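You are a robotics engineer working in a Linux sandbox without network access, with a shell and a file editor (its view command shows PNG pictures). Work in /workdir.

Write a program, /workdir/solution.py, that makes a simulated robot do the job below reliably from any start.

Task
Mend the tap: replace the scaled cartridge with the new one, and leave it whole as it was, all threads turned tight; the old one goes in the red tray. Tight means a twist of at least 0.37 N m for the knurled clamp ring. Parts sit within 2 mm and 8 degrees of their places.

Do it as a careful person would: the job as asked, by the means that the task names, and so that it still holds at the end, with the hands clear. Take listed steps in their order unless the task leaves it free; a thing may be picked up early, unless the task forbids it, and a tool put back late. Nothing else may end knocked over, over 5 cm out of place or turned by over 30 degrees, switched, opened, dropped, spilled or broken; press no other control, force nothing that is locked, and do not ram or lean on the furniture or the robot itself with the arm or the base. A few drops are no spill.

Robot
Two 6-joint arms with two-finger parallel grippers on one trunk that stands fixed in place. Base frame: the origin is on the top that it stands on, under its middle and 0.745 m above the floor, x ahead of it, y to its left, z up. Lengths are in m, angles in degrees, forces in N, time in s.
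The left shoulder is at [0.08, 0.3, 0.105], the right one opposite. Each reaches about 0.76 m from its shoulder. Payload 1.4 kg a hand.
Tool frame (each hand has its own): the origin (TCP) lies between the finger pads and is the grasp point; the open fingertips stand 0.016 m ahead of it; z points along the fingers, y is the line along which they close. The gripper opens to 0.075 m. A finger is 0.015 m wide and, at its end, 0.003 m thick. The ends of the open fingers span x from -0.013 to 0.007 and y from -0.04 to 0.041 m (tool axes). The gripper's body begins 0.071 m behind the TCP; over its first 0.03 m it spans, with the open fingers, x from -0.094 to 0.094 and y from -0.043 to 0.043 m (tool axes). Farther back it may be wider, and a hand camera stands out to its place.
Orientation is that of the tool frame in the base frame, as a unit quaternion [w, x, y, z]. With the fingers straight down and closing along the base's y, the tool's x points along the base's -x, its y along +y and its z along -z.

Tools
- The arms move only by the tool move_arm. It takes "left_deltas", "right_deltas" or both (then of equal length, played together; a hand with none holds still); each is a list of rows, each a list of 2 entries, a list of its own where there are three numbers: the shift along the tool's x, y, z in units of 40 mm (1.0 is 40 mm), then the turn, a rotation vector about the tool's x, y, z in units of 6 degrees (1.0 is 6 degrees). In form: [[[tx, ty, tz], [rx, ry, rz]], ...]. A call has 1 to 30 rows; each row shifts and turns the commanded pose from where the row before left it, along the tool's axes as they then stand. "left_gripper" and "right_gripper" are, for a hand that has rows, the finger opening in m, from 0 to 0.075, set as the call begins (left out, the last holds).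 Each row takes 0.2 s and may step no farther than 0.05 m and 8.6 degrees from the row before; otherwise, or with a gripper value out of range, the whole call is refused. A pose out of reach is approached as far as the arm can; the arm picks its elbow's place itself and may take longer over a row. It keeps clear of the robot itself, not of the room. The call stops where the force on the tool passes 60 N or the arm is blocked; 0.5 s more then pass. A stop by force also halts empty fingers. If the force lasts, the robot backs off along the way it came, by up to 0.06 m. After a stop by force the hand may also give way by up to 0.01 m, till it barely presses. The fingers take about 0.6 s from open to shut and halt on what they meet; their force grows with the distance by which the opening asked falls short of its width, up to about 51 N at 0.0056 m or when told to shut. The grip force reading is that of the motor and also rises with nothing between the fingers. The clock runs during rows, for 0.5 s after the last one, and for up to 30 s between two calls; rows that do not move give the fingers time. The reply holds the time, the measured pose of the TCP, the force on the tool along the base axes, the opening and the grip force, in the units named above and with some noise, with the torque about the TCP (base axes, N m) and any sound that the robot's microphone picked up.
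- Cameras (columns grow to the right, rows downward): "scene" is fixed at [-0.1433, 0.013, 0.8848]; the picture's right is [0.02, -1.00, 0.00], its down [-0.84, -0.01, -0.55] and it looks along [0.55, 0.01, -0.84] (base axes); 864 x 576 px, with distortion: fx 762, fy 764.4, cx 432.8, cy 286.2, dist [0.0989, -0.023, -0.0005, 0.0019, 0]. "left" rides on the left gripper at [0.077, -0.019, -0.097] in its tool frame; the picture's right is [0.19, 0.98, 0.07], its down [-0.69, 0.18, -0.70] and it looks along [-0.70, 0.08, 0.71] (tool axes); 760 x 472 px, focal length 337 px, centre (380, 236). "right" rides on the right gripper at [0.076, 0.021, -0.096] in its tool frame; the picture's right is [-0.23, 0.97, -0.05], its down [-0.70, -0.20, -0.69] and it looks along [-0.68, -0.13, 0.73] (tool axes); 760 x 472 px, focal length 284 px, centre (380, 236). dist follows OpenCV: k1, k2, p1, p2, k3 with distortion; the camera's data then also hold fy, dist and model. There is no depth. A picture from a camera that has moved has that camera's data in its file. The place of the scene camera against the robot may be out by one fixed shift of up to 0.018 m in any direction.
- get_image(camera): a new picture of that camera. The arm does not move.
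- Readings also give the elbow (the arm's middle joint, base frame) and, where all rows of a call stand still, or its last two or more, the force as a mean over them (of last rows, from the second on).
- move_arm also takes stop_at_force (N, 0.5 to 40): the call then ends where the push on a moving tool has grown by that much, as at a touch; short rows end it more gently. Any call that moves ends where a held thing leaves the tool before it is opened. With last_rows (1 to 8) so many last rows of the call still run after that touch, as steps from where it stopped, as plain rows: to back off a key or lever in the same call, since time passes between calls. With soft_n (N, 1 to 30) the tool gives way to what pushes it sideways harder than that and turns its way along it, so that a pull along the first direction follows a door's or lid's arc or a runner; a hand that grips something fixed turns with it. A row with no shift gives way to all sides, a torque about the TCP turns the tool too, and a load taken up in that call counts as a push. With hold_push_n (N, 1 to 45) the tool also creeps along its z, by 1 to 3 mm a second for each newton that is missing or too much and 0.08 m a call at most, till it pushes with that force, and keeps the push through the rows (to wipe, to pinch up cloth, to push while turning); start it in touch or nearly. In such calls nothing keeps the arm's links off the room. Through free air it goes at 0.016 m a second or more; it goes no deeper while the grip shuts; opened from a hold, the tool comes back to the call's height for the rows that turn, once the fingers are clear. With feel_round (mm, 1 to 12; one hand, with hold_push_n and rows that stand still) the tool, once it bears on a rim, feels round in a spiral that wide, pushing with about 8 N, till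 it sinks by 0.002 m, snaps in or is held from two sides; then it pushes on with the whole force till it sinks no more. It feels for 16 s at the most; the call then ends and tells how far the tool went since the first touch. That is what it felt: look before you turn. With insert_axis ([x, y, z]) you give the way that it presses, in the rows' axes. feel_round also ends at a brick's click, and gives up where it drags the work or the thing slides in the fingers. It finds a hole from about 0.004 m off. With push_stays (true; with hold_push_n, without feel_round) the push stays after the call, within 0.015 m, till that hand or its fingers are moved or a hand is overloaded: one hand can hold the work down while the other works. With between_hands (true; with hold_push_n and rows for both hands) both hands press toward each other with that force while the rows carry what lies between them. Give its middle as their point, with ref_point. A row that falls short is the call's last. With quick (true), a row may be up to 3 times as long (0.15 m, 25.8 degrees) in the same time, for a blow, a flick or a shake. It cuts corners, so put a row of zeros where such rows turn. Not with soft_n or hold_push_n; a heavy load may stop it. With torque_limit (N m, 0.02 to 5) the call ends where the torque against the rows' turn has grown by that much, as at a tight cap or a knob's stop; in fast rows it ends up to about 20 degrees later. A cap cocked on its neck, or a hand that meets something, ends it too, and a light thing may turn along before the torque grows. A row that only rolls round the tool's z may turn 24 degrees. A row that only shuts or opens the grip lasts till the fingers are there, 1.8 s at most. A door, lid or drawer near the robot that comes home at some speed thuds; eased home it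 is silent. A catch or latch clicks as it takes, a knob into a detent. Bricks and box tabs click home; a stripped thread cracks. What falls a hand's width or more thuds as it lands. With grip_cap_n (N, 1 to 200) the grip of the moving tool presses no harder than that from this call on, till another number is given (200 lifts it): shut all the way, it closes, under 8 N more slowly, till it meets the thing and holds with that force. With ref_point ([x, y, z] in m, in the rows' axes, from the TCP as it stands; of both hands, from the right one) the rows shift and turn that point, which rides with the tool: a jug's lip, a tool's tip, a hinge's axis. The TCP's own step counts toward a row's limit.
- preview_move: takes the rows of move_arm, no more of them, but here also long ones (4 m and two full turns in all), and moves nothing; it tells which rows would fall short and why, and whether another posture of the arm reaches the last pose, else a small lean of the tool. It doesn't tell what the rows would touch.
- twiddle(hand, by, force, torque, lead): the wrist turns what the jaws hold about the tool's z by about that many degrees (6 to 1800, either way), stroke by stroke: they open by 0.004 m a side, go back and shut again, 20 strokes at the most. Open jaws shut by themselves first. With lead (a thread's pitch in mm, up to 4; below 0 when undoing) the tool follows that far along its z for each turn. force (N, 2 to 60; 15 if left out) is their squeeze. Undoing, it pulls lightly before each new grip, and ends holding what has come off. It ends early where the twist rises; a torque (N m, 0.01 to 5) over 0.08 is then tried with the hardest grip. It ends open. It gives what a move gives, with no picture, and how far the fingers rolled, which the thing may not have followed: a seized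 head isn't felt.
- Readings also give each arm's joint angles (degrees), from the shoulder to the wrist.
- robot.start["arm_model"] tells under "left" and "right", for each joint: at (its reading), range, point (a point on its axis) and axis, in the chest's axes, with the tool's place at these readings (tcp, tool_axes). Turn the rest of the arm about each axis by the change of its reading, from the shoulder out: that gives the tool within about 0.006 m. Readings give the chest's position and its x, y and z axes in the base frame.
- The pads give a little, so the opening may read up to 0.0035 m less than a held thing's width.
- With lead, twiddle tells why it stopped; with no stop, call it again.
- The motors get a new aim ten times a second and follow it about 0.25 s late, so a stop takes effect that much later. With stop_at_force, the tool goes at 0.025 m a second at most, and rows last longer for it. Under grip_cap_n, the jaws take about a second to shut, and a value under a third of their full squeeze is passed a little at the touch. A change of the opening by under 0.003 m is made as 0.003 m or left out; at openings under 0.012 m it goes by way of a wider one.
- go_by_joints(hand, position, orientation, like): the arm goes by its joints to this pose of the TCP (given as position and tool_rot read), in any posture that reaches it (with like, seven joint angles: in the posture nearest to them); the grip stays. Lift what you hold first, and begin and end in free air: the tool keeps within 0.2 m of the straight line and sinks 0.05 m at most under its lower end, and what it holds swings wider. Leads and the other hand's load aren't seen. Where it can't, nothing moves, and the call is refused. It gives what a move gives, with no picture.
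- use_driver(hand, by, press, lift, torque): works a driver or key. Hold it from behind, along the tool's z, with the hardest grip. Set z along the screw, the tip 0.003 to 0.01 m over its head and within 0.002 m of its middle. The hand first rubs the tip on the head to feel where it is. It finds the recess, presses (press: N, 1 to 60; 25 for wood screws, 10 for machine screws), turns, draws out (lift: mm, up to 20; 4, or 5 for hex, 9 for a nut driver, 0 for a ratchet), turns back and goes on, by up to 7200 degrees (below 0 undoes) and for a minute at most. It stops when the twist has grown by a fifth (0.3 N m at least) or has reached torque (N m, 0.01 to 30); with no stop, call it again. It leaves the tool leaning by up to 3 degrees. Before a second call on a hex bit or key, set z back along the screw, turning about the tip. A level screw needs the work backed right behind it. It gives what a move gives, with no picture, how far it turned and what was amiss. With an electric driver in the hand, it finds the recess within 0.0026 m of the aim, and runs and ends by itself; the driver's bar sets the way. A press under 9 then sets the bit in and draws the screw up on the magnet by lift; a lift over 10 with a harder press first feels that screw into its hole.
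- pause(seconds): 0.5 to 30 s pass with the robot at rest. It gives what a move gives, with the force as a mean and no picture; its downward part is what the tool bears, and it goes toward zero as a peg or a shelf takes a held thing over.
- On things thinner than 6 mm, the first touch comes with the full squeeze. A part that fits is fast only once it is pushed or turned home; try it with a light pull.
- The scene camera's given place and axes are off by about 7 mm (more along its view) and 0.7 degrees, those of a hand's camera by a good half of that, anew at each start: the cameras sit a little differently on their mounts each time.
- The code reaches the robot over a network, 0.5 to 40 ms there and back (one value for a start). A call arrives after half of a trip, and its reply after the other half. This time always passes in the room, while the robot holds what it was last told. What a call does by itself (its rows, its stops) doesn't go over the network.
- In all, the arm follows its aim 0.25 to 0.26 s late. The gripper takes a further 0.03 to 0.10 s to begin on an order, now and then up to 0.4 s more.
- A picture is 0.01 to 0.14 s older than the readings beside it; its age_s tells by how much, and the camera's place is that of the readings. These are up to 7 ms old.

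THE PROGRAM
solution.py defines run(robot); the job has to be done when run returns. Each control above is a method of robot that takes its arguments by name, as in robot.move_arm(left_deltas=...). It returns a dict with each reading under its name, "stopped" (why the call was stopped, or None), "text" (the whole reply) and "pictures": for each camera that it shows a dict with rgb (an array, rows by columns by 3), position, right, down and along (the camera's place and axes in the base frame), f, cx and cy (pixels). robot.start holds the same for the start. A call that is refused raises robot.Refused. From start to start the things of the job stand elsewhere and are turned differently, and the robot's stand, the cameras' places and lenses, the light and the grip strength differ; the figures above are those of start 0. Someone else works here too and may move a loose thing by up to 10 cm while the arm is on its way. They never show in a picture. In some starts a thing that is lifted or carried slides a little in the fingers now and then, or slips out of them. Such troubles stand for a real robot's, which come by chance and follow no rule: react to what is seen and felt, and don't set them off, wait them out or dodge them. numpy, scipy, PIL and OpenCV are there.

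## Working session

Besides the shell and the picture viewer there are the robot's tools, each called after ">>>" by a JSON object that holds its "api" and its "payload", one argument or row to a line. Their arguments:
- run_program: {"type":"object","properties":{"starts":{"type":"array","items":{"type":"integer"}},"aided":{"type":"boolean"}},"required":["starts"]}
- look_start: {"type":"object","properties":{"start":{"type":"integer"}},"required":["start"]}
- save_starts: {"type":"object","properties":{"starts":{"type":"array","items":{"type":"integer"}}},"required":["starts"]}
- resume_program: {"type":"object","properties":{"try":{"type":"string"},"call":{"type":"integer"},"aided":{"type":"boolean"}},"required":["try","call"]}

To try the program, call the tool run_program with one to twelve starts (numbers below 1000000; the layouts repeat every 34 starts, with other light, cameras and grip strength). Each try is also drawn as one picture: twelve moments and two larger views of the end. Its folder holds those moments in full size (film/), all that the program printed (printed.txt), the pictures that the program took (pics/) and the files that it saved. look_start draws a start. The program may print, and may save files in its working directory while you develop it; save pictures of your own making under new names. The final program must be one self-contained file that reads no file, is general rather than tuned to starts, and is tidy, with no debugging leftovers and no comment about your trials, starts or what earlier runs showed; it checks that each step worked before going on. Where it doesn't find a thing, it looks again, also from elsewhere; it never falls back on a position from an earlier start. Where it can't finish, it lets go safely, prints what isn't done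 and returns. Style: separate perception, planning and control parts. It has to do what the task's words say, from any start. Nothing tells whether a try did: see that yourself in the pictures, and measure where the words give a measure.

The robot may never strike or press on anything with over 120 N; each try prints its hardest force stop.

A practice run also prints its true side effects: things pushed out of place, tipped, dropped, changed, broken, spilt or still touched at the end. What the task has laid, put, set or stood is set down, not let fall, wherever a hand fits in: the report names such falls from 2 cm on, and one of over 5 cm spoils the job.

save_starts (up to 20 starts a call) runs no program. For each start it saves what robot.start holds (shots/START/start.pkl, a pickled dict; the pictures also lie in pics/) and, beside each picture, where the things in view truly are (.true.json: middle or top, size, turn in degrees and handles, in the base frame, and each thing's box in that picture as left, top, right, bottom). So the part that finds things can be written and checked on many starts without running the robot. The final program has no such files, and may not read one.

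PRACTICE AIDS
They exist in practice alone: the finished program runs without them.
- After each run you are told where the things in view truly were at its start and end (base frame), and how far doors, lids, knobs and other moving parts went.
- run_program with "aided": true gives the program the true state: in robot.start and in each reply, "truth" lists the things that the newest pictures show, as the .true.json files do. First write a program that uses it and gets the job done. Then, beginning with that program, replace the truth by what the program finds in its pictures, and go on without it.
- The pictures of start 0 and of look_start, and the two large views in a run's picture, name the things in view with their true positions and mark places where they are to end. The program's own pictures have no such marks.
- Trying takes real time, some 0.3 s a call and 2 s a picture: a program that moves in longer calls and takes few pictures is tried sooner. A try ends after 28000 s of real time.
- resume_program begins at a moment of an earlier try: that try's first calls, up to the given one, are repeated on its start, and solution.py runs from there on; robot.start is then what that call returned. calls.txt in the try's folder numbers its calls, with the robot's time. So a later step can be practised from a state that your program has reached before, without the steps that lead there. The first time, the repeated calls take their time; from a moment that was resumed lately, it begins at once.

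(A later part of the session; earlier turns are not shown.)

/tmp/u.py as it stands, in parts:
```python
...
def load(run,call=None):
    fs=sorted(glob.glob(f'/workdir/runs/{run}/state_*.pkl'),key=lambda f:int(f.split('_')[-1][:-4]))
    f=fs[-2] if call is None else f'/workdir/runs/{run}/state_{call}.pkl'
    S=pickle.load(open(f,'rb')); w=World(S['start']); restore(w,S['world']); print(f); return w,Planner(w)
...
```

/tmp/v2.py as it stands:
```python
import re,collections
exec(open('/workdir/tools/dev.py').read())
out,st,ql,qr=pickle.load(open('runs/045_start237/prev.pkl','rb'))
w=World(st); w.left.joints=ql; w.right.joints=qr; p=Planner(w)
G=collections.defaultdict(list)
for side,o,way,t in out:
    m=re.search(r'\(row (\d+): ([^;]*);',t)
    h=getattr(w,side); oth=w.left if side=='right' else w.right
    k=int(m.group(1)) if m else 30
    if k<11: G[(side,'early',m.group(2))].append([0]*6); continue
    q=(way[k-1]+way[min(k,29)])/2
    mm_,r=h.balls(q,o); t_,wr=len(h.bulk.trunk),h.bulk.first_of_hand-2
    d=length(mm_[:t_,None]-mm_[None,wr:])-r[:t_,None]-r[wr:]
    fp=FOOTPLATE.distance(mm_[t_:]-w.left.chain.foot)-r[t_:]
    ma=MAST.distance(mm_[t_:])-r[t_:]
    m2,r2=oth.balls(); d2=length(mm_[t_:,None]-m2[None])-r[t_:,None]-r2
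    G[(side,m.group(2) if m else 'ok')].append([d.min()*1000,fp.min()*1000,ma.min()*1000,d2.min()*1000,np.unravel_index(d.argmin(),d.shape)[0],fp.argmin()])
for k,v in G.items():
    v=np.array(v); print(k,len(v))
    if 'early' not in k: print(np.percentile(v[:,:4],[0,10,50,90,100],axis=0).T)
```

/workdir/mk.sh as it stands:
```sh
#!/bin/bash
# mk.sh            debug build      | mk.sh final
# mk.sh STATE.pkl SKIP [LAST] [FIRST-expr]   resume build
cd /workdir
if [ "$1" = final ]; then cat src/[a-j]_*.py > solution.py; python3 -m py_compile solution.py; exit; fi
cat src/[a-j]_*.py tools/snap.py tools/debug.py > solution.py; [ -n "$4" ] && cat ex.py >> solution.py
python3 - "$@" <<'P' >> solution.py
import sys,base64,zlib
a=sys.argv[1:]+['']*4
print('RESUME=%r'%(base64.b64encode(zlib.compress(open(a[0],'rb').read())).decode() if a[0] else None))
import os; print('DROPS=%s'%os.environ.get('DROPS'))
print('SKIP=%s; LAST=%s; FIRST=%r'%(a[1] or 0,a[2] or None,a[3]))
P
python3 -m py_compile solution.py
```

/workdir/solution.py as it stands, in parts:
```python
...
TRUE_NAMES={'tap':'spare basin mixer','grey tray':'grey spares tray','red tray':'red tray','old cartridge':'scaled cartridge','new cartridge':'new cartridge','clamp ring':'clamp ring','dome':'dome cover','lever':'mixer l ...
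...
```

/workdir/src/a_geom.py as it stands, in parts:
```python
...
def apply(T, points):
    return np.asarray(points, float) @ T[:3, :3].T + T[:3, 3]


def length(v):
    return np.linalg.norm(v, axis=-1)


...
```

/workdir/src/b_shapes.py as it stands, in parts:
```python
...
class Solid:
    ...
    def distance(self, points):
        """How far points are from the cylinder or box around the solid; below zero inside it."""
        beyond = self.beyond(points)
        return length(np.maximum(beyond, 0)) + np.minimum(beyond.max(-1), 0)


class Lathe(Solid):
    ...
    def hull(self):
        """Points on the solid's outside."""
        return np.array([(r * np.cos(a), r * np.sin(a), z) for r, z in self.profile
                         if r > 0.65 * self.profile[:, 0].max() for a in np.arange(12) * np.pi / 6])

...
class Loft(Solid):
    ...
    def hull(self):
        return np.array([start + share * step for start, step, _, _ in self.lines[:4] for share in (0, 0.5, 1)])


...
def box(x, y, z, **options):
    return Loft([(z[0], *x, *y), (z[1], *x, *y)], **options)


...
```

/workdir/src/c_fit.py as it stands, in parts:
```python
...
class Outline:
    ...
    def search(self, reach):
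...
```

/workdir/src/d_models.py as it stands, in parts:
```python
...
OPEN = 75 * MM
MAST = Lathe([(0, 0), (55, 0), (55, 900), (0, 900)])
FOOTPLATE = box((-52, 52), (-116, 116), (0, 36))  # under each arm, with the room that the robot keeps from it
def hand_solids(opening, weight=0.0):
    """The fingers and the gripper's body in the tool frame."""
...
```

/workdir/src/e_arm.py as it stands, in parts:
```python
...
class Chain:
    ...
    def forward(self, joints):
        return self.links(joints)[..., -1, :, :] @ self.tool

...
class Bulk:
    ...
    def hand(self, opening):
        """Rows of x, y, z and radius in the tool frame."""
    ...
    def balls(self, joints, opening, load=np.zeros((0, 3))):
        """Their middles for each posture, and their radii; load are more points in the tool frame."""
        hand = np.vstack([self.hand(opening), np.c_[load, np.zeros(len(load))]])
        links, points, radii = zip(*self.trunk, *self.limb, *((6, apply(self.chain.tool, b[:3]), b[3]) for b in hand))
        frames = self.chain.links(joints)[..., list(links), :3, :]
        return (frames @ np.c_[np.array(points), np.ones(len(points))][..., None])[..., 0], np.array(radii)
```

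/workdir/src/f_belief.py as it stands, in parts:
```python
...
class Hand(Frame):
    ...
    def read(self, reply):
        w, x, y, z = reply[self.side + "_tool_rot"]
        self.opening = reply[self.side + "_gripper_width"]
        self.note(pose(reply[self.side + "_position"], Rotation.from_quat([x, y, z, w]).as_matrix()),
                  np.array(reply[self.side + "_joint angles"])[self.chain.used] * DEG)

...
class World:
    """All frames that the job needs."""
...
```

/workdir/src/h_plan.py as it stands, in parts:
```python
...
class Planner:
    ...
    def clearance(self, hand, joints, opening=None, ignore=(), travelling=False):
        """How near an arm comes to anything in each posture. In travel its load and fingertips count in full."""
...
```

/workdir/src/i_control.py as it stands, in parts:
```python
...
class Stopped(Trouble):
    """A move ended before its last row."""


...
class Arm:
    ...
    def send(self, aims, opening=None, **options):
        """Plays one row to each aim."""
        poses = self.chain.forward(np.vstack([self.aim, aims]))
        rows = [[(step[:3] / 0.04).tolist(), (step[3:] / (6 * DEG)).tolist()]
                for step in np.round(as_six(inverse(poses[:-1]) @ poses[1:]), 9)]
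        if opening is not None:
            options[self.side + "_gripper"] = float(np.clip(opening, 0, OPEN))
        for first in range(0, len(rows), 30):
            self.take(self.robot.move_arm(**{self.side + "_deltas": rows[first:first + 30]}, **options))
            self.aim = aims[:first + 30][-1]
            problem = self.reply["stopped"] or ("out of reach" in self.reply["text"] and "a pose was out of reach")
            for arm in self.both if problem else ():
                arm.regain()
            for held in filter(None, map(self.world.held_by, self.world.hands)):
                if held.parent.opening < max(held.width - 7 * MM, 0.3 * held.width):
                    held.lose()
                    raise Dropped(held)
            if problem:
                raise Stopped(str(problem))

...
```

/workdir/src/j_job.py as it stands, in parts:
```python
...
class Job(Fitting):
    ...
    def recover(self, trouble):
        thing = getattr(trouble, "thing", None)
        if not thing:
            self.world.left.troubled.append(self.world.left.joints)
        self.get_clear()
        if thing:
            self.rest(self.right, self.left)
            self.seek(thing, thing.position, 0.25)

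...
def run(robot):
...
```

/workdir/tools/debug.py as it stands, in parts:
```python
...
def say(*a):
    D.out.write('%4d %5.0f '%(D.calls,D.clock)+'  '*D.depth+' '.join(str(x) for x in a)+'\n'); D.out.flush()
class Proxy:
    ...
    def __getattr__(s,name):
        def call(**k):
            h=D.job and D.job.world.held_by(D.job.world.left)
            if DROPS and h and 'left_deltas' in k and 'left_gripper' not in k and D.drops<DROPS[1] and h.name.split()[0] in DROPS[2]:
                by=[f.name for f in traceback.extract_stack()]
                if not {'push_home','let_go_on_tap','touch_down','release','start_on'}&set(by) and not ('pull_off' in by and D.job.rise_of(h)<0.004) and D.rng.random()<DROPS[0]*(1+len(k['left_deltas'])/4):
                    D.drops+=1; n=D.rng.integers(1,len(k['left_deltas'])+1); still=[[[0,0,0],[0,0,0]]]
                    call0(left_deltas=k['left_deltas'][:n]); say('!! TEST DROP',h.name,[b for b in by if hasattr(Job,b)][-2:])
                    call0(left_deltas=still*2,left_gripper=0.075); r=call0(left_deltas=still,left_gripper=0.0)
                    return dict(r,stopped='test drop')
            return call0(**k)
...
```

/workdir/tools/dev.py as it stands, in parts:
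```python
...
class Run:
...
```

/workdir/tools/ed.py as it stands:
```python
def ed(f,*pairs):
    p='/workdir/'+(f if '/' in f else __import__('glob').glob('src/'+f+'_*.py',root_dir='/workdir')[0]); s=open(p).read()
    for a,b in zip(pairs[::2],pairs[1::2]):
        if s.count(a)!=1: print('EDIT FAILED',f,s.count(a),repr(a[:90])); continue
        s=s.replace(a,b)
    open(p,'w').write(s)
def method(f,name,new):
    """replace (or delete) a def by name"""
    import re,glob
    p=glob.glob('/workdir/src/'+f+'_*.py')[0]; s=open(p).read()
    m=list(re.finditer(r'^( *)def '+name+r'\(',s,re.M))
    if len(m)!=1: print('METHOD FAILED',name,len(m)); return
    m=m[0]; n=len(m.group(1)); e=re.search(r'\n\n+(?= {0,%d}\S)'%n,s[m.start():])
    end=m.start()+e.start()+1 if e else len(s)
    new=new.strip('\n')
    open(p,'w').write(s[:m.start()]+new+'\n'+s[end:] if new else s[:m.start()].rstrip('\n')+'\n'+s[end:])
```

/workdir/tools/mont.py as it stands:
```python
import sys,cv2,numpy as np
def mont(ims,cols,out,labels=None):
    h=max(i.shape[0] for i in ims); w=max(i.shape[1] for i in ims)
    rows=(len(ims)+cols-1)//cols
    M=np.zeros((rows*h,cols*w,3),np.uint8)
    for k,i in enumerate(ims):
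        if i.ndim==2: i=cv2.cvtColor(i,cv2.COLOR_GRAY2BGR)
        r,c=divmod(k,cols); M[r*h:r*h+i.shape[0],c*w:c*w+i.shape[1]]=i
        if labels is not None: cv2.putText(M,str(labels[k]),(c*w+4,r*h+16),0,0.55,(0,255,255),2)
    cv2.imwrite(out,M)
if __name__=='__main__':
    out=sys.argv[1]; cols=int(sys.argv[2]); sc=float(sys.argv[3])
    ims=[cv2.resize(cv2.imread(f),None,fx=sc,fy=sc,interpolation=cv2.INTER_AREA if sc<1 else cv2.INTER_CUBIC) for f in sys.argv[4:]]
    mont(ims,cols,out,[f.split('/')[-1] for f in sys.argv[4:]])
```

```bash
cd /workdir && export OMP_NUM_THREADS=1 OPENBLAS_NUM_THREADS=1; cat >> /tmp/v2.py <<'E'
print()
rows=[]
for side,o,way,t in out:
    m=re.search(r'\(row (\d+): ([^;]*);',t)
    k=int(m.group(1)) if m else 30
    if k<11: continue
    h=getattr(w,side)
    if side=='right' and m and 'other' in m.group(2): continue
    q=(way[k-1]+way[min(k,29)])/2
    T=h.chain.forward(q)
    pts=np.vstack([apply(T@s.frame,s.hull()) for s in hand_solids(o,1.0)[1::2]])
    def dense(s):
        P=apply(T@s.frame,s.hull()); return np.vstack([P]+[(P[:,None]*a+P[None]*(1-a)).reshape(-1,3) for a in (.25,.5)])
    pts=np.vstack([dense(s) for s in hand_solids(o,1.0)[1::2]])-w.left.chain.foot
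    pl=box((-36,36),(-100,100),(0,20)).distance(pts)
    mm_,r=h.balls(q,o); t_,wr=len(h.bulk.trunk),h.bulk.first_of_hand-2
    d=(length(mm_[:t_,None]-mm_[None,wr:])-r[:t_,None]-r[wr:]).min()
    ma=(MAST.distance(mm_[t_:])-r[t_:]).min()
    rows.append([side=='left',k==30,d*1000,ma*1000,pl.min()*1000,*pts[pl.argmin()]*1000,(FOOTPLATE.distance(mm_[t_:]-w.left.chain.foot)-r[t_:]).min()*1000])
R=np.array(rows)
X=R[(R[:,1]==0)&(R[:,2]>17)&(R[:,3]>0)]; print(len(X)); print(X[np.argsort(X[:,4])].round(0)[::2])
print('min plate', np.sort(R[:,4])[:30])
E
python3 /tmp/v2.py | tail -48
```

```text
 [  2.19  13.2   37.63  68.54  75.01]]
('right', 'ok') 21
[[228.07 246.6  259.09 266.38 275.23]
 [ -3.2    1.97  22.15  32.41  37.93]
 [-64.6  -21.62  18.89  62.04  72.13]
 [ 10.59  13.19  32.48  49.48  61.64]]
('right', 'early', 'the arm would meet the other arm') 6

73
[[   1.    0.   20.  135.   13.   42.  -83.   32.  -13.]
 [   1.    0.   25.    6.   20.   43.  113.   33.    0.]
 [   0.    0.  258.    7.   22.   27. -107.   41.  -20.]
 [   1.    0.   18.   74.   23.  -48. -106.   38.   -1.]
 [   1.    0.   32.   65.   27.   52.  101.   41.    6.]
 [   1.    0.   24.   65.   28.   48.  -94.   46.    8.]
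 [   1.    0.   40.  190.   29.   20.  113.   46.   -8.]
 [   0.    0.  240.    9.   30.    9. -114.   47.   -5.]
 [   1.    0.   30.  186.   32.   51.   89.   48.    9.]
 [   0.    0.  232.    9.   33.  -34. -109.   52.   14.]
 [   0.    0.  242.    2.   34.    2. -119.   48.   -1.]
 [   0.    0.  255.    4.   37.   44. -119.   51.    9.]
 [   1.    0.   31.  100.   38.   35. -116.   55.    3.]
 [   1.    0.   17.    2.   39.  -40.  -85.   59.   20.]
 [   0.    0.  239.    9.   40.   31. -120.   55.    0.]
 [   0.    0.  251.   34.   42.   55. -121.   51.    2.]
 [   1.    0.   19.   32.   42.   59. -125.   45.   12.]
 [   1.    0.   30.  121.   44.   72.  -65.   44.   19.]
 [   0.    0.  248.   53.   46.   40. -127.   56.    7.]
 [   1.    0.   21.    8.   46.  -26. -101.   66.   15.]
 [   0.    0.  240.   51.   47.   52. -111.   63.    8.]
 [   0.    0.  255.    4.   49.   42.  -79.   68.    9.]
 [   1.    0.   45.   68.   50.   33. -112.   69.    6.]
 [   1.    0.   30.   98.   51.   20.  106.   71.    9.]
 [   1.    0.   29.  200.   53.   70.   55.   61.   15.]
 [   1.    0.   47.   23.   54.   -5. -113.   73.   16.]
 [   0.    0.  262.   28.   56.   53. -112.   72.   23.]
 [   1.    0.   31.  188.   59.  -23.  127.   72.   26.]
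 [   0.    0.  261.   20.   60.   36.  -93.   80.   25.]
 [   1.    0.   38.   32.   61.   -2. -112.   80.   20.]
 [   1.    0.   45.  248.   63.    1.  133.   74.   25.]
 [   1.    0.   28.    7.   64.  -29.  -99.   84.   22.]
 [   1.    0.   23.  148.   64.   49.   71.   83.   22.]
 [   1.    0.   22.   79.   66.   38.  -81.   86.   24.]
 [   1.    0.   38.   11.   66.  -40. -113.   84.   25.]
 [   1.    0.   18.  152.   91.   95.  -63.   90.   66.]
 [   1.    0.   36.  158.  109.  106.   -3.  103.   85.]]
min plate [ 7.45 11.5  12.95 15.57 16.64 19.44 19.64 20.09 20.28 20.88 21.25 21.61 21.74 22.23 22.37 22.67 24.03 25.08 25.27 25.92 26.28 26.74 27.02 28.29 28.58 28.65 28.96 29.16
 29.2  29.32]
```

```bash
cd /workdir && export OMP_NUM_THREADS=1 OPENBLAS_NUM_THREADS=1; cat > /tmp/v3.py <<'E'
import re,collections
exec(open('/workdir/tools/dev.py').read())
out,st,ql,qr=pickle.load(open('runs/045_start237/prev.pkl','rb'))
w=World(st); w.left.joints=ql; w.right.joints=qr; p=Planner(w)
rows=[]
for side,o,way,t in out:
    m=re.search(r'\(row (\d+): ([^;]*);',t)
    k=int(m.group(1)) if m else 30
    if k<11: continue
    h=getattr(w,side)
    q=(way[k-1]+way[min(k,29)])/2
    T=h.chain.forward(q); T[:3,3]-=w.left.chain.foot
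    mm_,r=h.balls(q,OPEN); t_,wr=len(h.bulk.trunk),h.bulk.first_of_hand-2
    d=(length(mm_[:t_,None]-mm_[None,wr:])-r[:t_,None]-r[wr:]).min()
    ma=(MAST.distance(mm_[t_:])-r[t_:]).min()
    fp=box((-36,36),(-100,100),(0,20)).distance(mm_[t_:]-w.left.chain.foot)-r[t_:]
    rows.append([side=='left',o*1000,k==30 or 'other' in m.group(2),d*1000,ma*1000,fp.min()*1000,fp.argmin()-8,*(mm_[t_:][fp.argmin()]-w.left.chain.foot)*1000,*T[:3,3]*1000])
R=np.array(rows)
X=R[(R[:,2]==0)&(R[:,3]>15)&(R[:,4]>5)]; print(len(X)); print(X[np.argsort(X[:,5])].round(0))
print('min plate', np.sort(R[:,5])[:30])
for o in (0,62):
    X=R[(R[:,2]==0)&(R[:,0]==1)&(R[:,5]>35)&(R[:,4]>15)&(R[:,1]==o)]; print(o,np.percentile(X[:,3],[0,10,50,90,97,100]))
E
python3 /tmp/v3.py | tail -58
```

```text
44
[[   1.    0.    0.   20.  133.   -8.   13.   28.  -71.    6.   50.  -46.   29.]
 [   1.   62.    0.   18.   12.    1.   23.   34. -103.   21.   59. -134.   30.]
 [   1.    0.    0.   21.  190.    4.   23.   11.   78.   26.   36.  106.   39.]
 [   0.    0.    0.  258.    7.    6.   23.   17.  -66.   28.   34. -102.   28.]
 [   0.    0.    0.  261.   31.   13.   23.   51.  -94.   23.   59.  -61.   46.]
 [   0.   62.    0.  240.    9.   14.   23.  -27. -107.   34.  -24. -147.   30.]
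 [   1.   62.    0.   21.    6.   14.   21.   38.  115.   30.   45.  157.   39.]
 [   0.    0.    0.  262.   28.   14.   23.   52.  -96.    8.   64.  -61.   25.]
 [   0.   62.    0.  224.   31.   15.   23.   36.  -98.   37.   76.  -98.   40.]
 [   1.    0.    0.   39.  138.   16.    2.   27. -105.   57.  146.  -35.   43.]
 [   1.    0.    0.   18.   74.   19.   23.  -15. -121.   20.  -55. -118.   29.]
 [   1.   62.    0.   33.  123.   19.   19.   54.   87.   42.  111.  100.   34.]
 [   1.   62.    0.   32.   65.   20.   19.   45.   96.   47.  104.  104.   41.]
 [   0.   62.    0.  239.    9.   20.   13.   14. -109.   40.    7. -149.   38.]
 [   0.   62.    0.  241.   30.   23.   23.   -3. -112.   42.   15. -148.   42.]
 [   1.   62.    0.   18.  124.   24.   13.   46.  -85.   44.   60.  -57.   70.]
 [   1.   62.    0.   18.   65.   24.   10.   46.  -92.   52.  117.  -93.   37.]
 [   0.    0.    0.  261.   20.   24.   13.   23. -114.   42.   12.  -90.   73.]
 [   1.   62.    0.   27.  190.   25.   23.   21.  100.   47.   34.  135.   65.]
 [   1.   62.    0.   25.   15.   26.   23.    1. -122.   38.  -36. -130.   51.]
 [   0.   62.    0.  248.   53.   27.   23.   26. -108.   48.   66. -109.   41.]
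 [   0.   62.    0.  240.   51.   27.   23.   29. -101.   49.   45. -137.   39.]
 [   0.   62.    0.  271.   29.   29.   23.   48.  -80.   48.   74.  -53.   65.]
 [   0.    0.    0.  247.   19.   31.   23.   13.  -79.   53.   16. -119.   53.]
 [   1.   62.    0.   30.   34.   32.   23.  -23. -107.   53.  -15. -147.   58.]
 [   0.   62.    0.  232.    9.   34.   22.  -42. -104.   57.  -52. -148.   37.]
 [   1.    0.    0.   26.   11.   34.   13.  -18. -115.   53.   11.  -97.   74.]
 [   1.   62.    0.   44.   23.   35.   13.  -24. -106.   57.    2. -137.   48.]
 [   0.    0.    0.  251.   34.   35.   23.   27. -137.   25.   44. -109.   49.]
 [   1.   62.    0.   31.  221.   36.   22.   25.  114.   57.   34.  160.   42.]
 [   0.   62.    0.  262.   28.   36.   23.   36. -100.   58.   53.  -72.   83.]
 [   1.   62.    0.   25.  121.   37.    8.   64.  -56.   65.  154.  -50.   41.]
 [   1.   62.    0.   34.   32.   39.   13.  -18. -111.   59.   10. -141.   62.]
 [   1.   62.    0.   23.    7.   39.   13.  -36.  -89.   61.  -38. -129.   67.]
 [   1.   62.    0.   24.   23.   40.   23.   19. -111.   60.  -17. -130.   67.]
 [   1.   62.    0.   22.   74.   40.   23.   40.  -72.   62.   13. -100.   73.]
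 [   1.   62.    0.   31.  188.   40.   23.    1.   97.   62.   26.  123.   81.]
 [   1.   62.    0.   23.  148.   40.   23.   38.   82.   62.   78.   73.   62.]
 [   1.   62.    0.   26.   75.   41.   13.    4. -108.   62.   25. -143.   66.]
 [   1.   62.    0.   45.  248.   41.   23.    6.  103.   63.   43.  118.   69.]
 [   1.   62.    0.   27.   31.   45.   23.  -21.  -82.   67.  -14. -121.   60.]
 [   1.    0.    0.   20.   42.   46.   23.   25. -138.   49.    7. -111.   74.]
 [   1.    0.    0.   18.  152.   89.   20.  117.  -80.   76.  135.  -10.   74.]
 [   1.   62.    0.   33.  158.  107.   22.  109.   -8.  104.  149.    7.   80.]]
min plate [-8.32 -4.16 -1.77  0.78  1.13  1.19  1.73  2.13  3.61  4.17  4.42  4.44  5.15  5.15  5.25  6.31  6.75  6.92  7.11  7.83  8.33  8.39  9.16  9.32 10.12 10.32 10.9  10.96
 11.07 11.5 ]
0 [-24.82 -23.1  -15.3    8.36  16.07  20.24]
62 [-6.25 -1.26  4.4  25.95 33.89 45.27]
```

```bash
cd /workdir; sed -n 32,78p runs/043_start237/say.txt | cut -c1-170
```

```text
  11    26 >attempt put_aside lever
  11    26   >put_aside lever
  11    26     >take_off lever
  11    26       >hold_tap
  12    30         . move r 10 {'right_gripper': 0.0} [298.4 22.3 91.2] w0.0 g42 F [1 1 0] Tz-0.02  
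  13    30         see r tap True 0.51/0.51 n935 d[0.8 -2.7 1.9 0.0 0.7 -0.3]  err[-3 4 0 -1]
  14    32         . move r 6  [294.7 67.6 42.8] w0.0 g43 F [2 0 1] Tz0.00  
  15    32         see r tap True 0.45/0.45 n792 d[-0.7 -2.2 0.9 -0.1 0.3 -0.0]  err[-3 4 -0 -1]
  16    35         . move r 6  [293.4 78.2 35.8] w0.0 g42 F [-1 -1 2] Tz0.04  
  16    35           bear  miss [2.8 1.4 9.1 1.3 -0.3 0.1] 
  17    37         . move r 10  [289.3 74.5 25.5] w0.0 g42 F [0 -0 22] Tz0.07  
  17    37           bear  miss [-4.4 -4.2 -10.0 -1.8 1.4 -0.2] 
  17    37       >is_on_thread lever
  17    37       >grasp left lever grip_to_remove
  18    39         . move l 5 {'left_gripper': 0.075} [265.2 123.9 204.6] w75.1 g0 F [-3 2 -3] Tz-0.03  
  19    39         see l tap True 0.59/0.59 n570 d[-3.2 0.7 3.9 0.2 -0.2 0.6]  err[-1 1 1 -1]
  20    41         . move l 4 {'left_gripper': 0.062} [286.3 116.5 177.3] w62.1 g0 F [-0 -0 0] Tz0.02  
  21    41         see l tap True 0.55/0.55 n466 d[-1.6 -0.1 0.0 -0.1 0.1 -0.0]  err[-2 1 1 -1]
  22    43         . move l 2  [288.0 117.1 160.6] w62.1 g0 F [1 -1 1] Tz0.00  
  22    43         >close_on left lever _
  23    44           . move l 1 {'grip_cap_n': 200, 'left_gripper': 0.0} [287.2 116.3 158.8] w37.3 g60 F [0 -0 0] Tz0.00  
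  23    44       >pull_off lever
  24    45         . move l 2  [287.3 116.0 159.1] w37.3 g60 F [-0 -0 -2] Tz0.02  
  24    45           bear [0 0 4] miss [0.1 -0.3 0.3 -0.1 0.0 -0.0] ontap[1.0 -0.1 0.3 -0.2 -0.5 -0.2]
  25    45         . move l 1  [287.1 115.7 159.8] w37.3 g60 F [1 -1 -3] Tz0.02  
  25    45           bear [0 0 7] miss [-0.1 -0.6 0.7 -0.1 -0.1 -0.1] ontap[1.3 -0.2 1.0 -0.0 -0.5 -0.3]
  26    46         . move l 2  [288.1 115.8 168.8] w37.3 g60 F [-1 1 -4] Tz0.06  ## heard: pop
  26    46           bear [0 0 10] miss [0.9 -0.6 9.0 -0.5 -0.7 0.1] ontap[1.1 1.0 10.0 0.6 -0.9 -0.1]
  27    47         . move l 2  [295.9 108.4 187.2] w37.3 g60 F [-2 3 -4] Tz-0.06  
  27    47           bear [0 0 10] miss [7.7 -7.5 19.0 -2.9 -3.8 -0.2] ontap[8.2 10.8 28.4 4.0 -2.8 -0.3]
  28    48         . move l 3  [286.3 117.1 184.9] w37.3 g60 F [-3 2 -5] Tz-0.06  
  29    48         see l tap True 0.54/0.54 n351 d[0.8 0.1 1.0 0.2 -0.2 0.1]  err[-2 1 1 -1]
  29    48         see l lever True 0.49/0.48 n265 d[-0.2 0.3 0.5 0.4 0.3 0.5]  held[3.7 0.2 19.5 -0.4 21.4 -0.1] ontap[-1.3 -0.5 25.7 -0.6 0.5 0.1] TRUE[-2 -1 26 0 0 0]
  29    48     >park left lever left
  29    48       >set_down left lever _
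  30    52         . move l 10  [330.6 377.5 60.4] w37.3 g60 F [2 -0 0] Tz0.01  
  31    52         see l grey tray True 0.88/0.87 n152 d[6.2 3.0 -3.0 0.3 -0.0 -0.0]  err[-2 6 -0 -1]
  31    52         see l lever True 0.48/0.49 n268 d[0.2 0.5 -0.4 0.7 -0.4 0.4]  held[3.4 0.3 20.1 -0.4 20.6 -0.1]
  32    54         . move l 4  [328.9 383.4 22.1] w37.3 g60 F [0 -1 1] Tz0.04  
  33    55         . move l 4  [328.7 384.5 19.0] w37.3 g60 F [1 -1 8] Tz0.04  
  33    55           bear  miss [-1.5 -0.1 7.4 -0.0 0.1 -0.0] 
  34    56         . move l 1  [328.8 384.3 19.6] w37.3 g60 F [1 -1 0] Tz0.04  
  35    57         . move l 1 {'grip_cap_n': 200, 'left_gripper': 0.056999999999999995} [328.8 384.9 19.9] w57.2 g0 F [1 -1 0] Tz0.00  
  36    58         . move l 3  [328.8 385.6 42.1] w57.2 g0 F [-1 -2 -1] Tz0.05  
  37    59         . move l 3 {'left_gripper': 0.075} [308.4 373.4 65.4] w75.1 g0 F [2 2 -2] Tz-0.05  
  38    59         see l lever True 0.55/0.58 n279 d[0.4 -0.2 2.2 -0.4 0.3 0.3]  err[-3 3 1 -1]
  38    59 >attempt put_aside dome
```

```bash
cd /workdir && export OMP_NUM_THREADS=1 OPENBLAS_NUM_THREADS=1; cat > /tmp/v4.py <<'E'
import re
exec(open('/workdir/tools/dev.py').read())
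for f in sorted(glob.glob('runs/0[2-4]*/say.txt')):
    L=open(f).read().split('\n'); run=f.split('/')[1]
    if int(run[:3])<25: continue
    hits=[i for i,l in enumerate(L) if 'TROUBLE Dropped' in l and not any('TEST DROP' in x for x in L[max(0,i-9):i])]
    if not hits: continue
    r=Run(run)
    for i in hits:
        call=int(L[i].split()[0]); name=re.search('Dropped the (.*) slipped',L[i]).group(1)
        mv=[l for l in L[:i] if '. move' in l][-1]; ctx=[l.split('>')[1].split()[0] for l in L[:i] if '>' in l][-1]
        p=np.array(re.search(r'\[([-\d. ]+)\] w',mv).group(1).split(),float)
        land=None
        for c in sorted(r.looks):
            if c>call:
                for t in r.looks[c]['truth'] or []:
                    if TRUE_NAMES[name] in t['name'] and 'centre' in t: land=np.array(t['centre'])*1000
                if land is not None: break
        print(run,call,name,ctx,p.round(),None if land is None else (land-p).round(),re.sub(r'.*Tz\S+','',mv)[:90])
E
python3 /tmp/v4.py
```

```text
025_start1 446 lever line_up [314. 267. 100.] [-26.  25. -86.]  !! stopped in row 5 (left hand): the held thing left the tool; the commanded pose is now 
025_start12 38 lever pull_off [330. 131. 210.] [ 146.   51. -197.]  !! stopped in row 1 (left hand): the held thing left the tool; the commanded pose is now 
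025_start8 124 clamp ring set_down [360. 304. 122.] [  19.  -36. -106.]  !! stopped in row 10 (left hand): the held thing left the tool; the commanded pose is now
026_start22 55 dome pull_off [318. 201. 144.] [-14.   1. -24.]  !! stopped in row 1 (left hand): the held thing left the tool; the commanded pose is now 
035_start117 159 old cartridge pull_off [408. 114. 218.] [-10.   4. -78.]  !! stopped in row 2 (left hand): the held thing left the tool; the commanded pose is now 
035_start129 325 lever line_up [356. 201. 121.] [ -60.   39. -110.]  !! stopped in row 4 (left hand): the held thing left the tool; the commanded pose is now 
037_start103 441 lever pull_off [284.  55. 213.] [ -10.  -20. -181.]  !! stopped in row 2 (left hand): the held thing left the tool; the commanded pose is now 
039_start108 150 clamp ring set_down [229. 144. 212.] [-17. -21. -88.]  !! stopped in row 4 (left hand): the held thing left the tool; the commanded pose is now 
039_start108 304 clamp ring line_up [296. 247. 129.] [   2.   69. -120.]  !! stopped in row 5 (left hand): the held thing left the tool; the commanded pose is now 
039_start109 48 dome pull_off [373. 101. 146.] [ -9.   4. -33.]   
039_start112 204 clamp ring close_on [265. 317.  44.] [ -2.  -4. -40.]  !! stopped in row 3 (left hand): the held thing left the tool; the commanded pose is now 
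039_start114 56 dome pull_off [321. 131. 166.] [-15.   5. -34.]  !! stopped in row 2 (left hand): the held thing left the tool; the commanded pose is now 
039_start114 363 lever line_up [390. 286. 130.] [ -13.   25. -111.]  !! stopped in row 4 (left hand): the held thing left the tool; the commanded pose is now 
039_start121 194 clamp ring hold_tap [196.  15.  51.] [ 40. 324. -42.]  !! stopped in row 1 (left hand): the held thing left the tool; the commanded pose is now 
```

```bash
cd /workdir && export OMP_NUM_THREADS=1 OPENBLAS_NUM_THREADS=1; cat > /tmp/v5.py <<'E'
import re,collections
from scipy.optimize import minimize, differential_evolution
exec(open('/workdir/tools/dev.py').read())
out,st,ql,qr=pickle.load(open('runs/045_start237/prev.pkl','rb'))
w=World(st); w.left.joints=ql; w.right.joints=qr; p=Planner(w)
D=[];OK=[];kind=[];cur=[]
for side,o,way,t in out:
    m=re.search(r'\(row (\d+): ([^;]*);',t)
    k=int(m.group(1)) if m else 30
    if k<11: continue
    h=getattr(w,side); oth=w.left if side=='right' else w.right
    q=(way[k-1]+way[min(k,29)])/2
    mm_,r=h.balls(q,o); t_,wr=len(h.bulk.trunk),h.bulk.first_of_hand-2
    if (MAST.distance(mm_[t_:])-r[t_:]).min()<0: continue
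    d=(length(mm_[:t_,None]-mm_[None,t_:])-r[:t_,None]).min(0); d[:wr-t_]=1
    m2,r2=oth.balls()
    D.append([d,box((-36,36),(-100,100),(0,20)).distance(mm_[t_:]-w.left.chain.foot),MAST.distance(mm_[t_:]),(length(mm_[t_:,None]-m2[None])-r2).min(1)]); OK.append(k==30); kind.append(side)
    cur.append(p.clearance(h,q[None],o)[0]*1000)
D=np.array(D)*1000; OK=np.array(OK); r=r[t_:]*1000; cur=np.array(cur)
print('current',np.percentile(cur[~OK],[0,5,25,50,75,90,97,100]))
def f(x): return (D-np.maximum(r,x[0])-x[1:5,None]).min(2)
def L(x):
    v=f(x).min(1); return np.abs(v[~OK]).sum()+np.maximum(-v[OK],0).sum()
s=differential_evolution(L,[(0,40)]+[(-30,40)]*4,seed=0,tol=1e-4); print(s.x,s.fun/len(D))
v=f(s.x)
for k in range(4):
    m=(v.argmin(1)==k)&~OK; print(k,m.sum(),np.percentile(v.min(1)[m],[0,5,25,50,75,90,97,100]) if m.any() else '')
E
python3 /tmp/v5.py
```

```text
current [-48.83 -22.91 -10.14  -3.51   4.22  11.05  21.6   49.8 ]
[11.17  6.49 14.99  7.38 -9.8 ] 4.979950560338608
0 172 [-19.91  -8.68  -1.99   0.06   2.77   7.29  11.19  27.86]
1 81 [-27.85 -17.85  -7.43   0.91   6.15  14.84  17.43  17.79]
2 26 [-7.   -6.22 -4.02  1.17  6.54 12.14 15.01 15.64]
3 2 [-5.53 -5.1  -3.39 -1.24  0.91  2.19  2.79  3.05]
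```

```bash
cd /workdir && cat src/g_eyes.py
```

```text
# ======================================================================================
# Perception, part 3: following and finding things in one picture
# ======================================================================================

class View:
    """One picture, read with the help of what is believed, and adding to it."""
    ENOUGH_POINTS, PLENTY_OF_POINTS, SURE = 40, 80, 0.29

    def __init__(self, world, name, data):
        self.world, self.camera, self.picture, self.confirmed = world, world.cameras[name], Picture(data), set()
        hand = self.camera.parent
        if hand:
            hand.note(self.picture.given @ inverse(hand.given_mount), hand.joints)

    def shape(self, thing):
        """The solids of a thing and of its seated parts, with their poses in its frame."""
        return [(solid, member.within(thing)) for member in self.world.members(thing) for solid in member.model.solids]

    def others(self, thing):
        """The solids of everything else that is known, with their poses in the camera frame."""
        from_base, members = inverse(self.camera.place), self.world.members(thing)
        solids = [(solid, from_base @ other.place) for other in self.world.things
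                  if other not in members and self.world.known(other) for solid in other.model.bulk]
        for hand in self.world.hands:
            solids += [(solid, from_base @ hand.place) for solid in hand_solids(hand.opening)]
            balls = list(zip(*hand.balls()))
            balls = balls[:len(hand.bulk.trunk)] if hand.camera is self.camera else balls
            solids += [(Ball(middle, radius), from_base) for middle, radius in balls if radius > 10 * MM]
        return solids

    def screens(self, thing, T, spare=0.05):
        """The solids that may hide a thing which is at T in the camera frame."""
        def cone(solid, place):
            middle = apply(place @ solid.frame, solid.centre)
            return unit(middle), np.arcsin(min(solid.radius / length(middle), 1))

        rays, widths = map(np.array, zip(*(cone(solid, T @ own) for solid, own in self.shape(thing))))
        return [screen for screen, (ray, width) in ((screen, cone(*screen)) for screen in self.others(thing))
                if (np.arccos(np.clip(rays @ ray, -1, 1)) < widths + width + spare).any()]

    def scene(self, thing, T):
        shape, screens = self.shape(thing), self.screens(thing, T)
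        return Scene(self.picture, lambda numbers: [(solid, T @ nudge(numbers) @ own) for solid, own in shape], screens)

    def prior(self, thing, seen):
        """The doubt about where a thing is seen, with what the model and the lens may be off by."""
        distance, roughness = length(seen.pose[:3, 3]) / MM, thing.model.roughness
        along_ray = swing(UP, inverse(seen.pose)[:3, 3])
        shifts = np.array([0.0007, 0.0007, 0.004]) * distance
        turns = 0.15 + 0.1 * distance / (thing.model.size / MM + 30)
        return self.world.filter.spread(seen) + doubt(shifts * roughness, turns * roughness, along_ray)

    def check_mount(self):
        """Finds how a hand's camera sits, from the fingers in its picture."""
        seen = self.camera.parent.seen_from(self.camera)
        solids, prior = hand_solids(self.camera.parent.opening, 1.0), self.world.filter.spread(seen) + doubt(0.15, 0.1)
        fit = best_fit(Scene(self.picture, lambda numbers: [(s, seen.pose @ nudge(numbers)) for s in solids]), prior)
        if fit.support > 0.25:
            self.world.filter.update(seen, prior, fit.numbers, fit.covariance)

    def upset(self, thing):
        """How a thing may have been moved unseen: by a slide in the fingers, or by a push on the table."""
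        if thing.parent in self.world.hands:
            return doubt((3, 0.3, 4), (1, 7, 1.5), inverse(thing.pose))
        if thing.parent is self.world.tap:
            return doubt((1, 1, 4), 3)
        return doubt((9, 9, 2), (1, 1, 7), pose(matrix=thing.place[:3, :3].T))

    def follow(self, thing, needed=0.28):
        """Refines a thing's pose. Tells whether it is there, or None if too little of it would show."""
        seen = thing.seen_from(self.camera)
        scene, prior, upset = self.scene(thing, seen.pose), self.prior(thing, seen), self.upset(thing)
        shown = len(scene.outline(np.zeros(6)).index)
        if shown < self.ENOUGH_POINTS:
            return None
        fit, moved = best_fit(scene, prior, 2), best_fit(scene, prior + upset)
        was_moved = moved.merit > 1.15 * fit.merit + 4 and moved.support > 1.1 * fit.support
        if shown < self.PLENTY_OF_POINTS and (was_moved or fit.support < needed):
            return None
        if was_moved:
            fit, prior = moved, prior + upset
        if fit.support < needed:
            return False
        if was_moved:
            thing.loosen(upset)
        self.world.filter.update(seen, prior, fit.numbers, fit.covariance)
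        self.confirmed.add(thing)
        return True

    def unexplained(self, thing):
        """The same view, without the arms and without the edges of the known things other than this one."""
        for other in self.world.things:
            if other.parent is self.world.table and other is not thing and other not in self.confirmed:
                self.follow(other)
        from_base, view = inverse(self.camera.place), copy.copy(self)
        balls = [(apply(T, solid.centre), solid.radius + 6 * MM) for solid, T in self.others(thing)
                 if isinstance(solid, Ball)]
        for other in filter(self.world.known, self.world.things):
            if other not in self.world.members(thing):
                outline = Outline(self.picture, [(solid, from_base @ other.place) for solid in other.model.solids])
                balls += [(point, min(1 + other.model.roughness, 5.5) * MM) for point in outline.points]
        view.picture = self.picture.without(*map(np.array, zip(*balls)))
        return view

    def hints(self, thing, clue, near, radius, dismissed, count=4):
        """Positions on the table where the picture has a patch like the clue that no known thing explains."""
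        (colour, size, middle), cell = clue, 4 * MM
        x, y = np.meshgrid(np.arange(0.0, 0.72, cell), np.arange(-0.5, 0.76, cell), indexing="ij")
        grid = np.dstack([x, y, 0 * x + self.world.table.position[2]])
        distance = length((grid - near)[..., :2])
        if isinstance(thing.model, Part):
            grid[..., 2] = self.world.floor(grid)
        points = apply(inverse(self.camera.place), grid + UP * middle[2])
        pixels = self.picture.project(points)
        shown = self.picture.shows(pixels) & (points[..., 2] > 0.03) & (distance < radius + size + 0.1)
        if isinstance(thing.model, Part):
            height = self.camera.position[2] - grid[shown][:, 2:] - 2 * MM
            shown[shown] = ~hidden(points[shown] * height / (height - middle[2] + 2 * MM), self.others(thing))
            shown = ndimage.binary_erosion(shown)
        if colour:
            value = tint(self.picture.sample(pixels), colour)
        else:
            value = length(self.picture.sample(pixels, self.picture.field(None, 1.5)))

        def blurred(image, radius):
            return cv2.GaussianBlur((image * shown).astype(np.float32), (0, 0), radius / cell)

        around = blurred(value, size + 0.04) / (blurred(1.0, size + 0.04) + 1e-3)
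        contrast = blurred(value - around, 0.55 * size) / np.sqrt(blurred(1.0, 0.55 * size) + 0.05)
        peaks = (contrast == ndimage.maximum_filter(contrast, int(1.5 * size / cell) + 3)) & (contrast > 0.015)
        peaks &= np.all([distance < radius, *(length((grid - spot)[..., :2]) > 1.2 * size for spot in dismissed),
                         *(FOOTPLATE.distance(grid - hand.chain.foot) > 0.5 * size for hand in self.world.hands)], 0)
        return list(grid[peaks][np.argsort(-(contrast * np.exp(-2 * (distance / radius) ** 2))[peaks])[:count]])

    def scan(self, thing, clue, hint, attitudes):
        """For each attitude, the pose around a hint at which the thing's outline lies best on edges, with its score."""
        (_, size, middle), from_base, eye = clue, inverse(self.camera.place), self.camera.position
        ray, span = hint + UP * middle[2] - eye, 0.7 * size + 8 * MM
        pixel = length(ray) / self.picture.focal[0]
        steps = np.linspace(-span, span, int(np.clip(span / pixel / 1.4, 7, 25)))
        blur = max(2.0, round((steps[1] - steps[0]) / pixel * 0.7))
        moves = np.array([(x, y, 0) for x in steps for y in steps])
        shape, screens, found = self.shape(thing), self.screens(thing, from_base @ pose(hint)), []
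        for attitude in attitudes:
            place = attitude @ pose(-middle)
            place = pose(eye + ray * (hint[2] - thing.model.lowest(place) - eye[2]) / ray[2]) @ place
            outline = Outline(self.picture, [(solid, from_base @ place @ own) for solid, own in shape], screens)
            chosen = np.arange(len(outline.index))[::len(outline.index) // 130 + 1]
            if len(outline.index) >= self.ENOUGH_POINTS:
                pixels = self.picture.project(outline.points[chosen] + (moves @ from_base[:3, :3].T)[:, None])
                scores = outline.all_round(outline.rough_scores(pixels, chosen, blur) * blur, chosen)
                found.append((scores.max() * len(chosen) / (len(chosen) + 20), pose(moves[scores.argmax()]) @ place))
        return sorted(found, key=lambda item: -item[0])

    def judge(self, thing, guess):
        """Fits a thing around a guess. Gives how sure that find is, its pose, and how many edges it explains."""
        standing = tilt(guess) < DEG
        self.world.stand(thing, guess, doubt((4, 4, 1.5), (0.3, 0.3, 6)) if standing else doubt(6, 10))
        seen = thing.seen_from(self.camera)
        near_ray = doubt((4, 4, 40), 20, swing(UP, inverse(seen.pose)[:3, 3]))
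        scene = self.scene(thing, seen.pose)
        fit = best_fit(scene, inverse(inverse(self.prior(thing, seen)) + inverse(near_ray)), 2)
        whole = sum(len(rows) for rows in edge_rows(scene.solids(fit.numbers))) * 0.25
        sureness = fit.all_round * min(1, fit.count / whole) ** 0.5
        if standing:
            return sureness, guess @ turn(z=fit.numbers[5]), fit.merit
        return 0.93 * sureness, guess @ nudge(fit.numbers), fit.merit

    def search(self, thing, near, radius, dismissed=(), upright=False):
        """Looks for a thing around a position, or with no radius right there. Gives the surest find."""
        model, world, before, loose = thing.model, self.world, thing.place, isinstance(thing.model, Part)
        if radius > 2 * model.size:
            leads = [(clue, hint) for clue in model.clues for hint in self.hints(thing, clue, near, radius, dismissed)]
        else:
            steps, floor = {-0.6 * radius, 0, 0.6 * radius}, world.floor(near) if loose else world.table.position[2]
            leads = [(model.clues[0], np.r_[near[:2] + (x, y), floor]) for x in steps for y in steps]
        finds = [(0.0, before, 0.0)]
        for level, each, most in ((True, 2, 7), (False, 6, 10))[:2 - upright]:
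            attitudes = [attitude for attitude in model.attitudes() if (tilt(attitude) < DEG) == level]
            guesses = [guess for lead in leads for guess in self.scan(thing, *lead, attitudes)[:each]]
            finds += [self.judge(thing, guess) for _, guess in sorted(guesses, key=lambda item: -item[0])[:most]]
        if loose and not upright:
            best, spins = max(finds, key=lambda find: find[0])[1], range(-60, 61, 12) if model.period else [0]
            finds += [self.judge(thing, best @ turn(z=spin * DEG)) for spin in spins]
        thing.parent, thing.pose = None, before
        enough = np.inf if loose else max(self.SURE, 0.72 * max(find[0] for find in finds))
        return max(finds, key=lambda find: (min(find[0], enough), find[2]))[:2]

    def spot(self, thing, near, radius, **options):
        """Searches for a thing, notes where it is, and tells whether it was found."""
        world = self.world
        sureness, place = self.unexplained(thing).search(thing, near, radius, **options)
        if sureness < self.SURE:
            return False
        world.stand(thing, place, doubt(8, 6) if tilt(place) > DEG else doubt((20, 20, 0.7), (0.2, 0.2, 6)))
        if not self.follow(thing):
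            thing.lose()
        return world.known(thing)

    def spot_leaflet(self):
        """The leaflet, which the arms have to keep clear of, stands behind the tap and the spares."""
        leaflet, fronts = self.world.leaflet, np.array([self.world.tap.position, self.world.grey_tray.position])
        if self.spot(leaflet, fronts.mean(0) + [0.23, 0, 0], 0.22):
            if apply(inverse(leaflet.place), fronts)[:, 1].max() > -0.11:
                leaflet.lose()

    def spot_on_tap(self, part):
        """Tells whether a lost part hangs on the tap, and if so notes how."""
        tap, before, view, finds = self.world.tap, part.place, self.unexplained(part), []
        for perch, slack in part.model.perches(heading(part.within(tap))):
            part.attach(tap, perch, doubt((slack, slack, 3), 1 + 2 * slack, pose(part.model.middle)))
            seen = part.seen_from(self.camera)
            fit = best_fit(view.scene(part, seen.pose), self.prior(part, seen), 2)
            finds.append((fit.all_round * fit.count / (fit.count + 15), part.pose @ nudge(fit.numbers)))
        sureness, there = max(finds, key=lambda find: find[0])
        part.attach(tap, there, doubt(2, 3))
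        if sureness < self.SURE or not self.follow(part):
            part.parent, part.pose = None, before
        return self.world.known(part)

    def key_scores(self, part, headings):
        """How well the picture bears out each heading of a standing cartridge, by its stem and its lug."""
        T = part.within(self.camera)
        body, *marks = part.model.solids
        screens, scores = self.screens(part, T) + [(body, T)], []
        for angle in headings - heading(part.place):
            outline = Outline(self.picture, [(solid, T @ turn(z=angle)) for solid in marks], screens)
            if not len(outline.index):
                return np.zeros(len(headings))
            outline.search(3)
            agreement = np.minimum((outline.score * np.exp(-0.5 * (outline.found / 1.3) ** 2)).max(1), 1)
            scores.append(np.sum(agreement - 0.25))
        return np.array(scores)
```

```bash
cd /workdir && sed -n 314,350p src/j_job.py
```

```text
    def start_on(self, part, angle):
        """Lowers a part until it has begun to fit. If it lands on the rim, it is tipped and drawn over that."""
        arm, rim, tip = self.left, part.model.travel, (-5 if part is self.world.new else 5) * DEG

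        def lower(side, rise, offset, share, down, drag=0.0):
            aside = turn(z=side) @ shift(offset * MM) @ turn(y=share * tip) @ turn(z=-side)
            way = arm.line(self.over_seat(part, angle, rim + rise * MM, aside))
            arm.bear(way, -down * UP - drag * (self.tap.place @ turn(z=angle + side))[:3, 0], SLOW)
            return self.rise_of(part) < rim - 3.5 * MM

        if lower(0, -3, 0, 0, 2.5) or lower(0, -4, 0, 0, 6):
            return
        for side in (45 + 135 * np.arange(7)) * DEG:
            lower(side, 5, 3, 1, 0)
            self.look(arm, self.tap, also=[part])
            lower(side, -1, 3, 1, 2)
            lower(side, -3, -1, 1, 3, 4)
            if lower(side, -6, 0, 0, 3, 2) or lower(side, -6, 0, 0, 6):
                return
        raise Trouble("the " + part.name + " does not go on")

    def push_home(self, part):
        """Pushes straight down. Whenever the part does not go on, it is pushed harder, and wiggled to find its key."""
        arm, start, first = self.left, self.world.left.place, self.rise_of(part)
        axis, (firm, hardest), force, stalls = pose(part.position), part.model.push, 4.0, 0
        while force <= hardest and not (stalls > 1 and force > firm and self.rise_of(part) < 1 * MM):
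            before = self.rise_of(part)
            target = raised(start, before - np.clip(before, 0, 5 * MM) - first)
            wiggle = (6, -6, 0) if stalls and part.model.period and before > 4 * MM else (0,)
            way = arm.line(*(axis @ turn(z=angle * DEG) @ inverse(axis) @ target for angle in wiggle))
            arm.bear(way, -force * UP, (0.008, 3 * DEG))
            if "snap" in arm.heard:
                return
            stalls = stalls + 1 if self.rise_of(part) > before - 3 * MM else 0
            force += 4.0 if stalls else 0.0
```

```bash
cd /workdir && grep -n "class Trouble" -A4 src/a_geom.py; cat > /tmp/e.py <<'E'
exec(open('tools/ed.py').read())
ed('i','''    """A move ended before its last row."""
''','''    """A hand's move ended before its last row."""

    def __init__(self, hand, reason):
        super().__init__(reason)
        self.hand = hand
''','raise Stopped(str(problem))','raise Stopped(self.hand, str(problem))')
ed('j','''        thing = getattr(trouble, "thing", None)
        if not thing:
            self.world.left.troubled.append(self.world.left.joints)
''','''        thing, hand = getattr(trouble, "thing", None), getattr(trouble, "hand", self.world.left)
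        if not thing:
            hand.troubled.append(hand.joints)
''')
E
python3 /tmp/e.py; DROPS="(0.035,3,('lever','dome','clamp','old','new'))" ./mk.sh
```

```text
22:class Trouble(Exception):
23-    """A step did not work."""
24-
25-
26-# ======================================================================================
```

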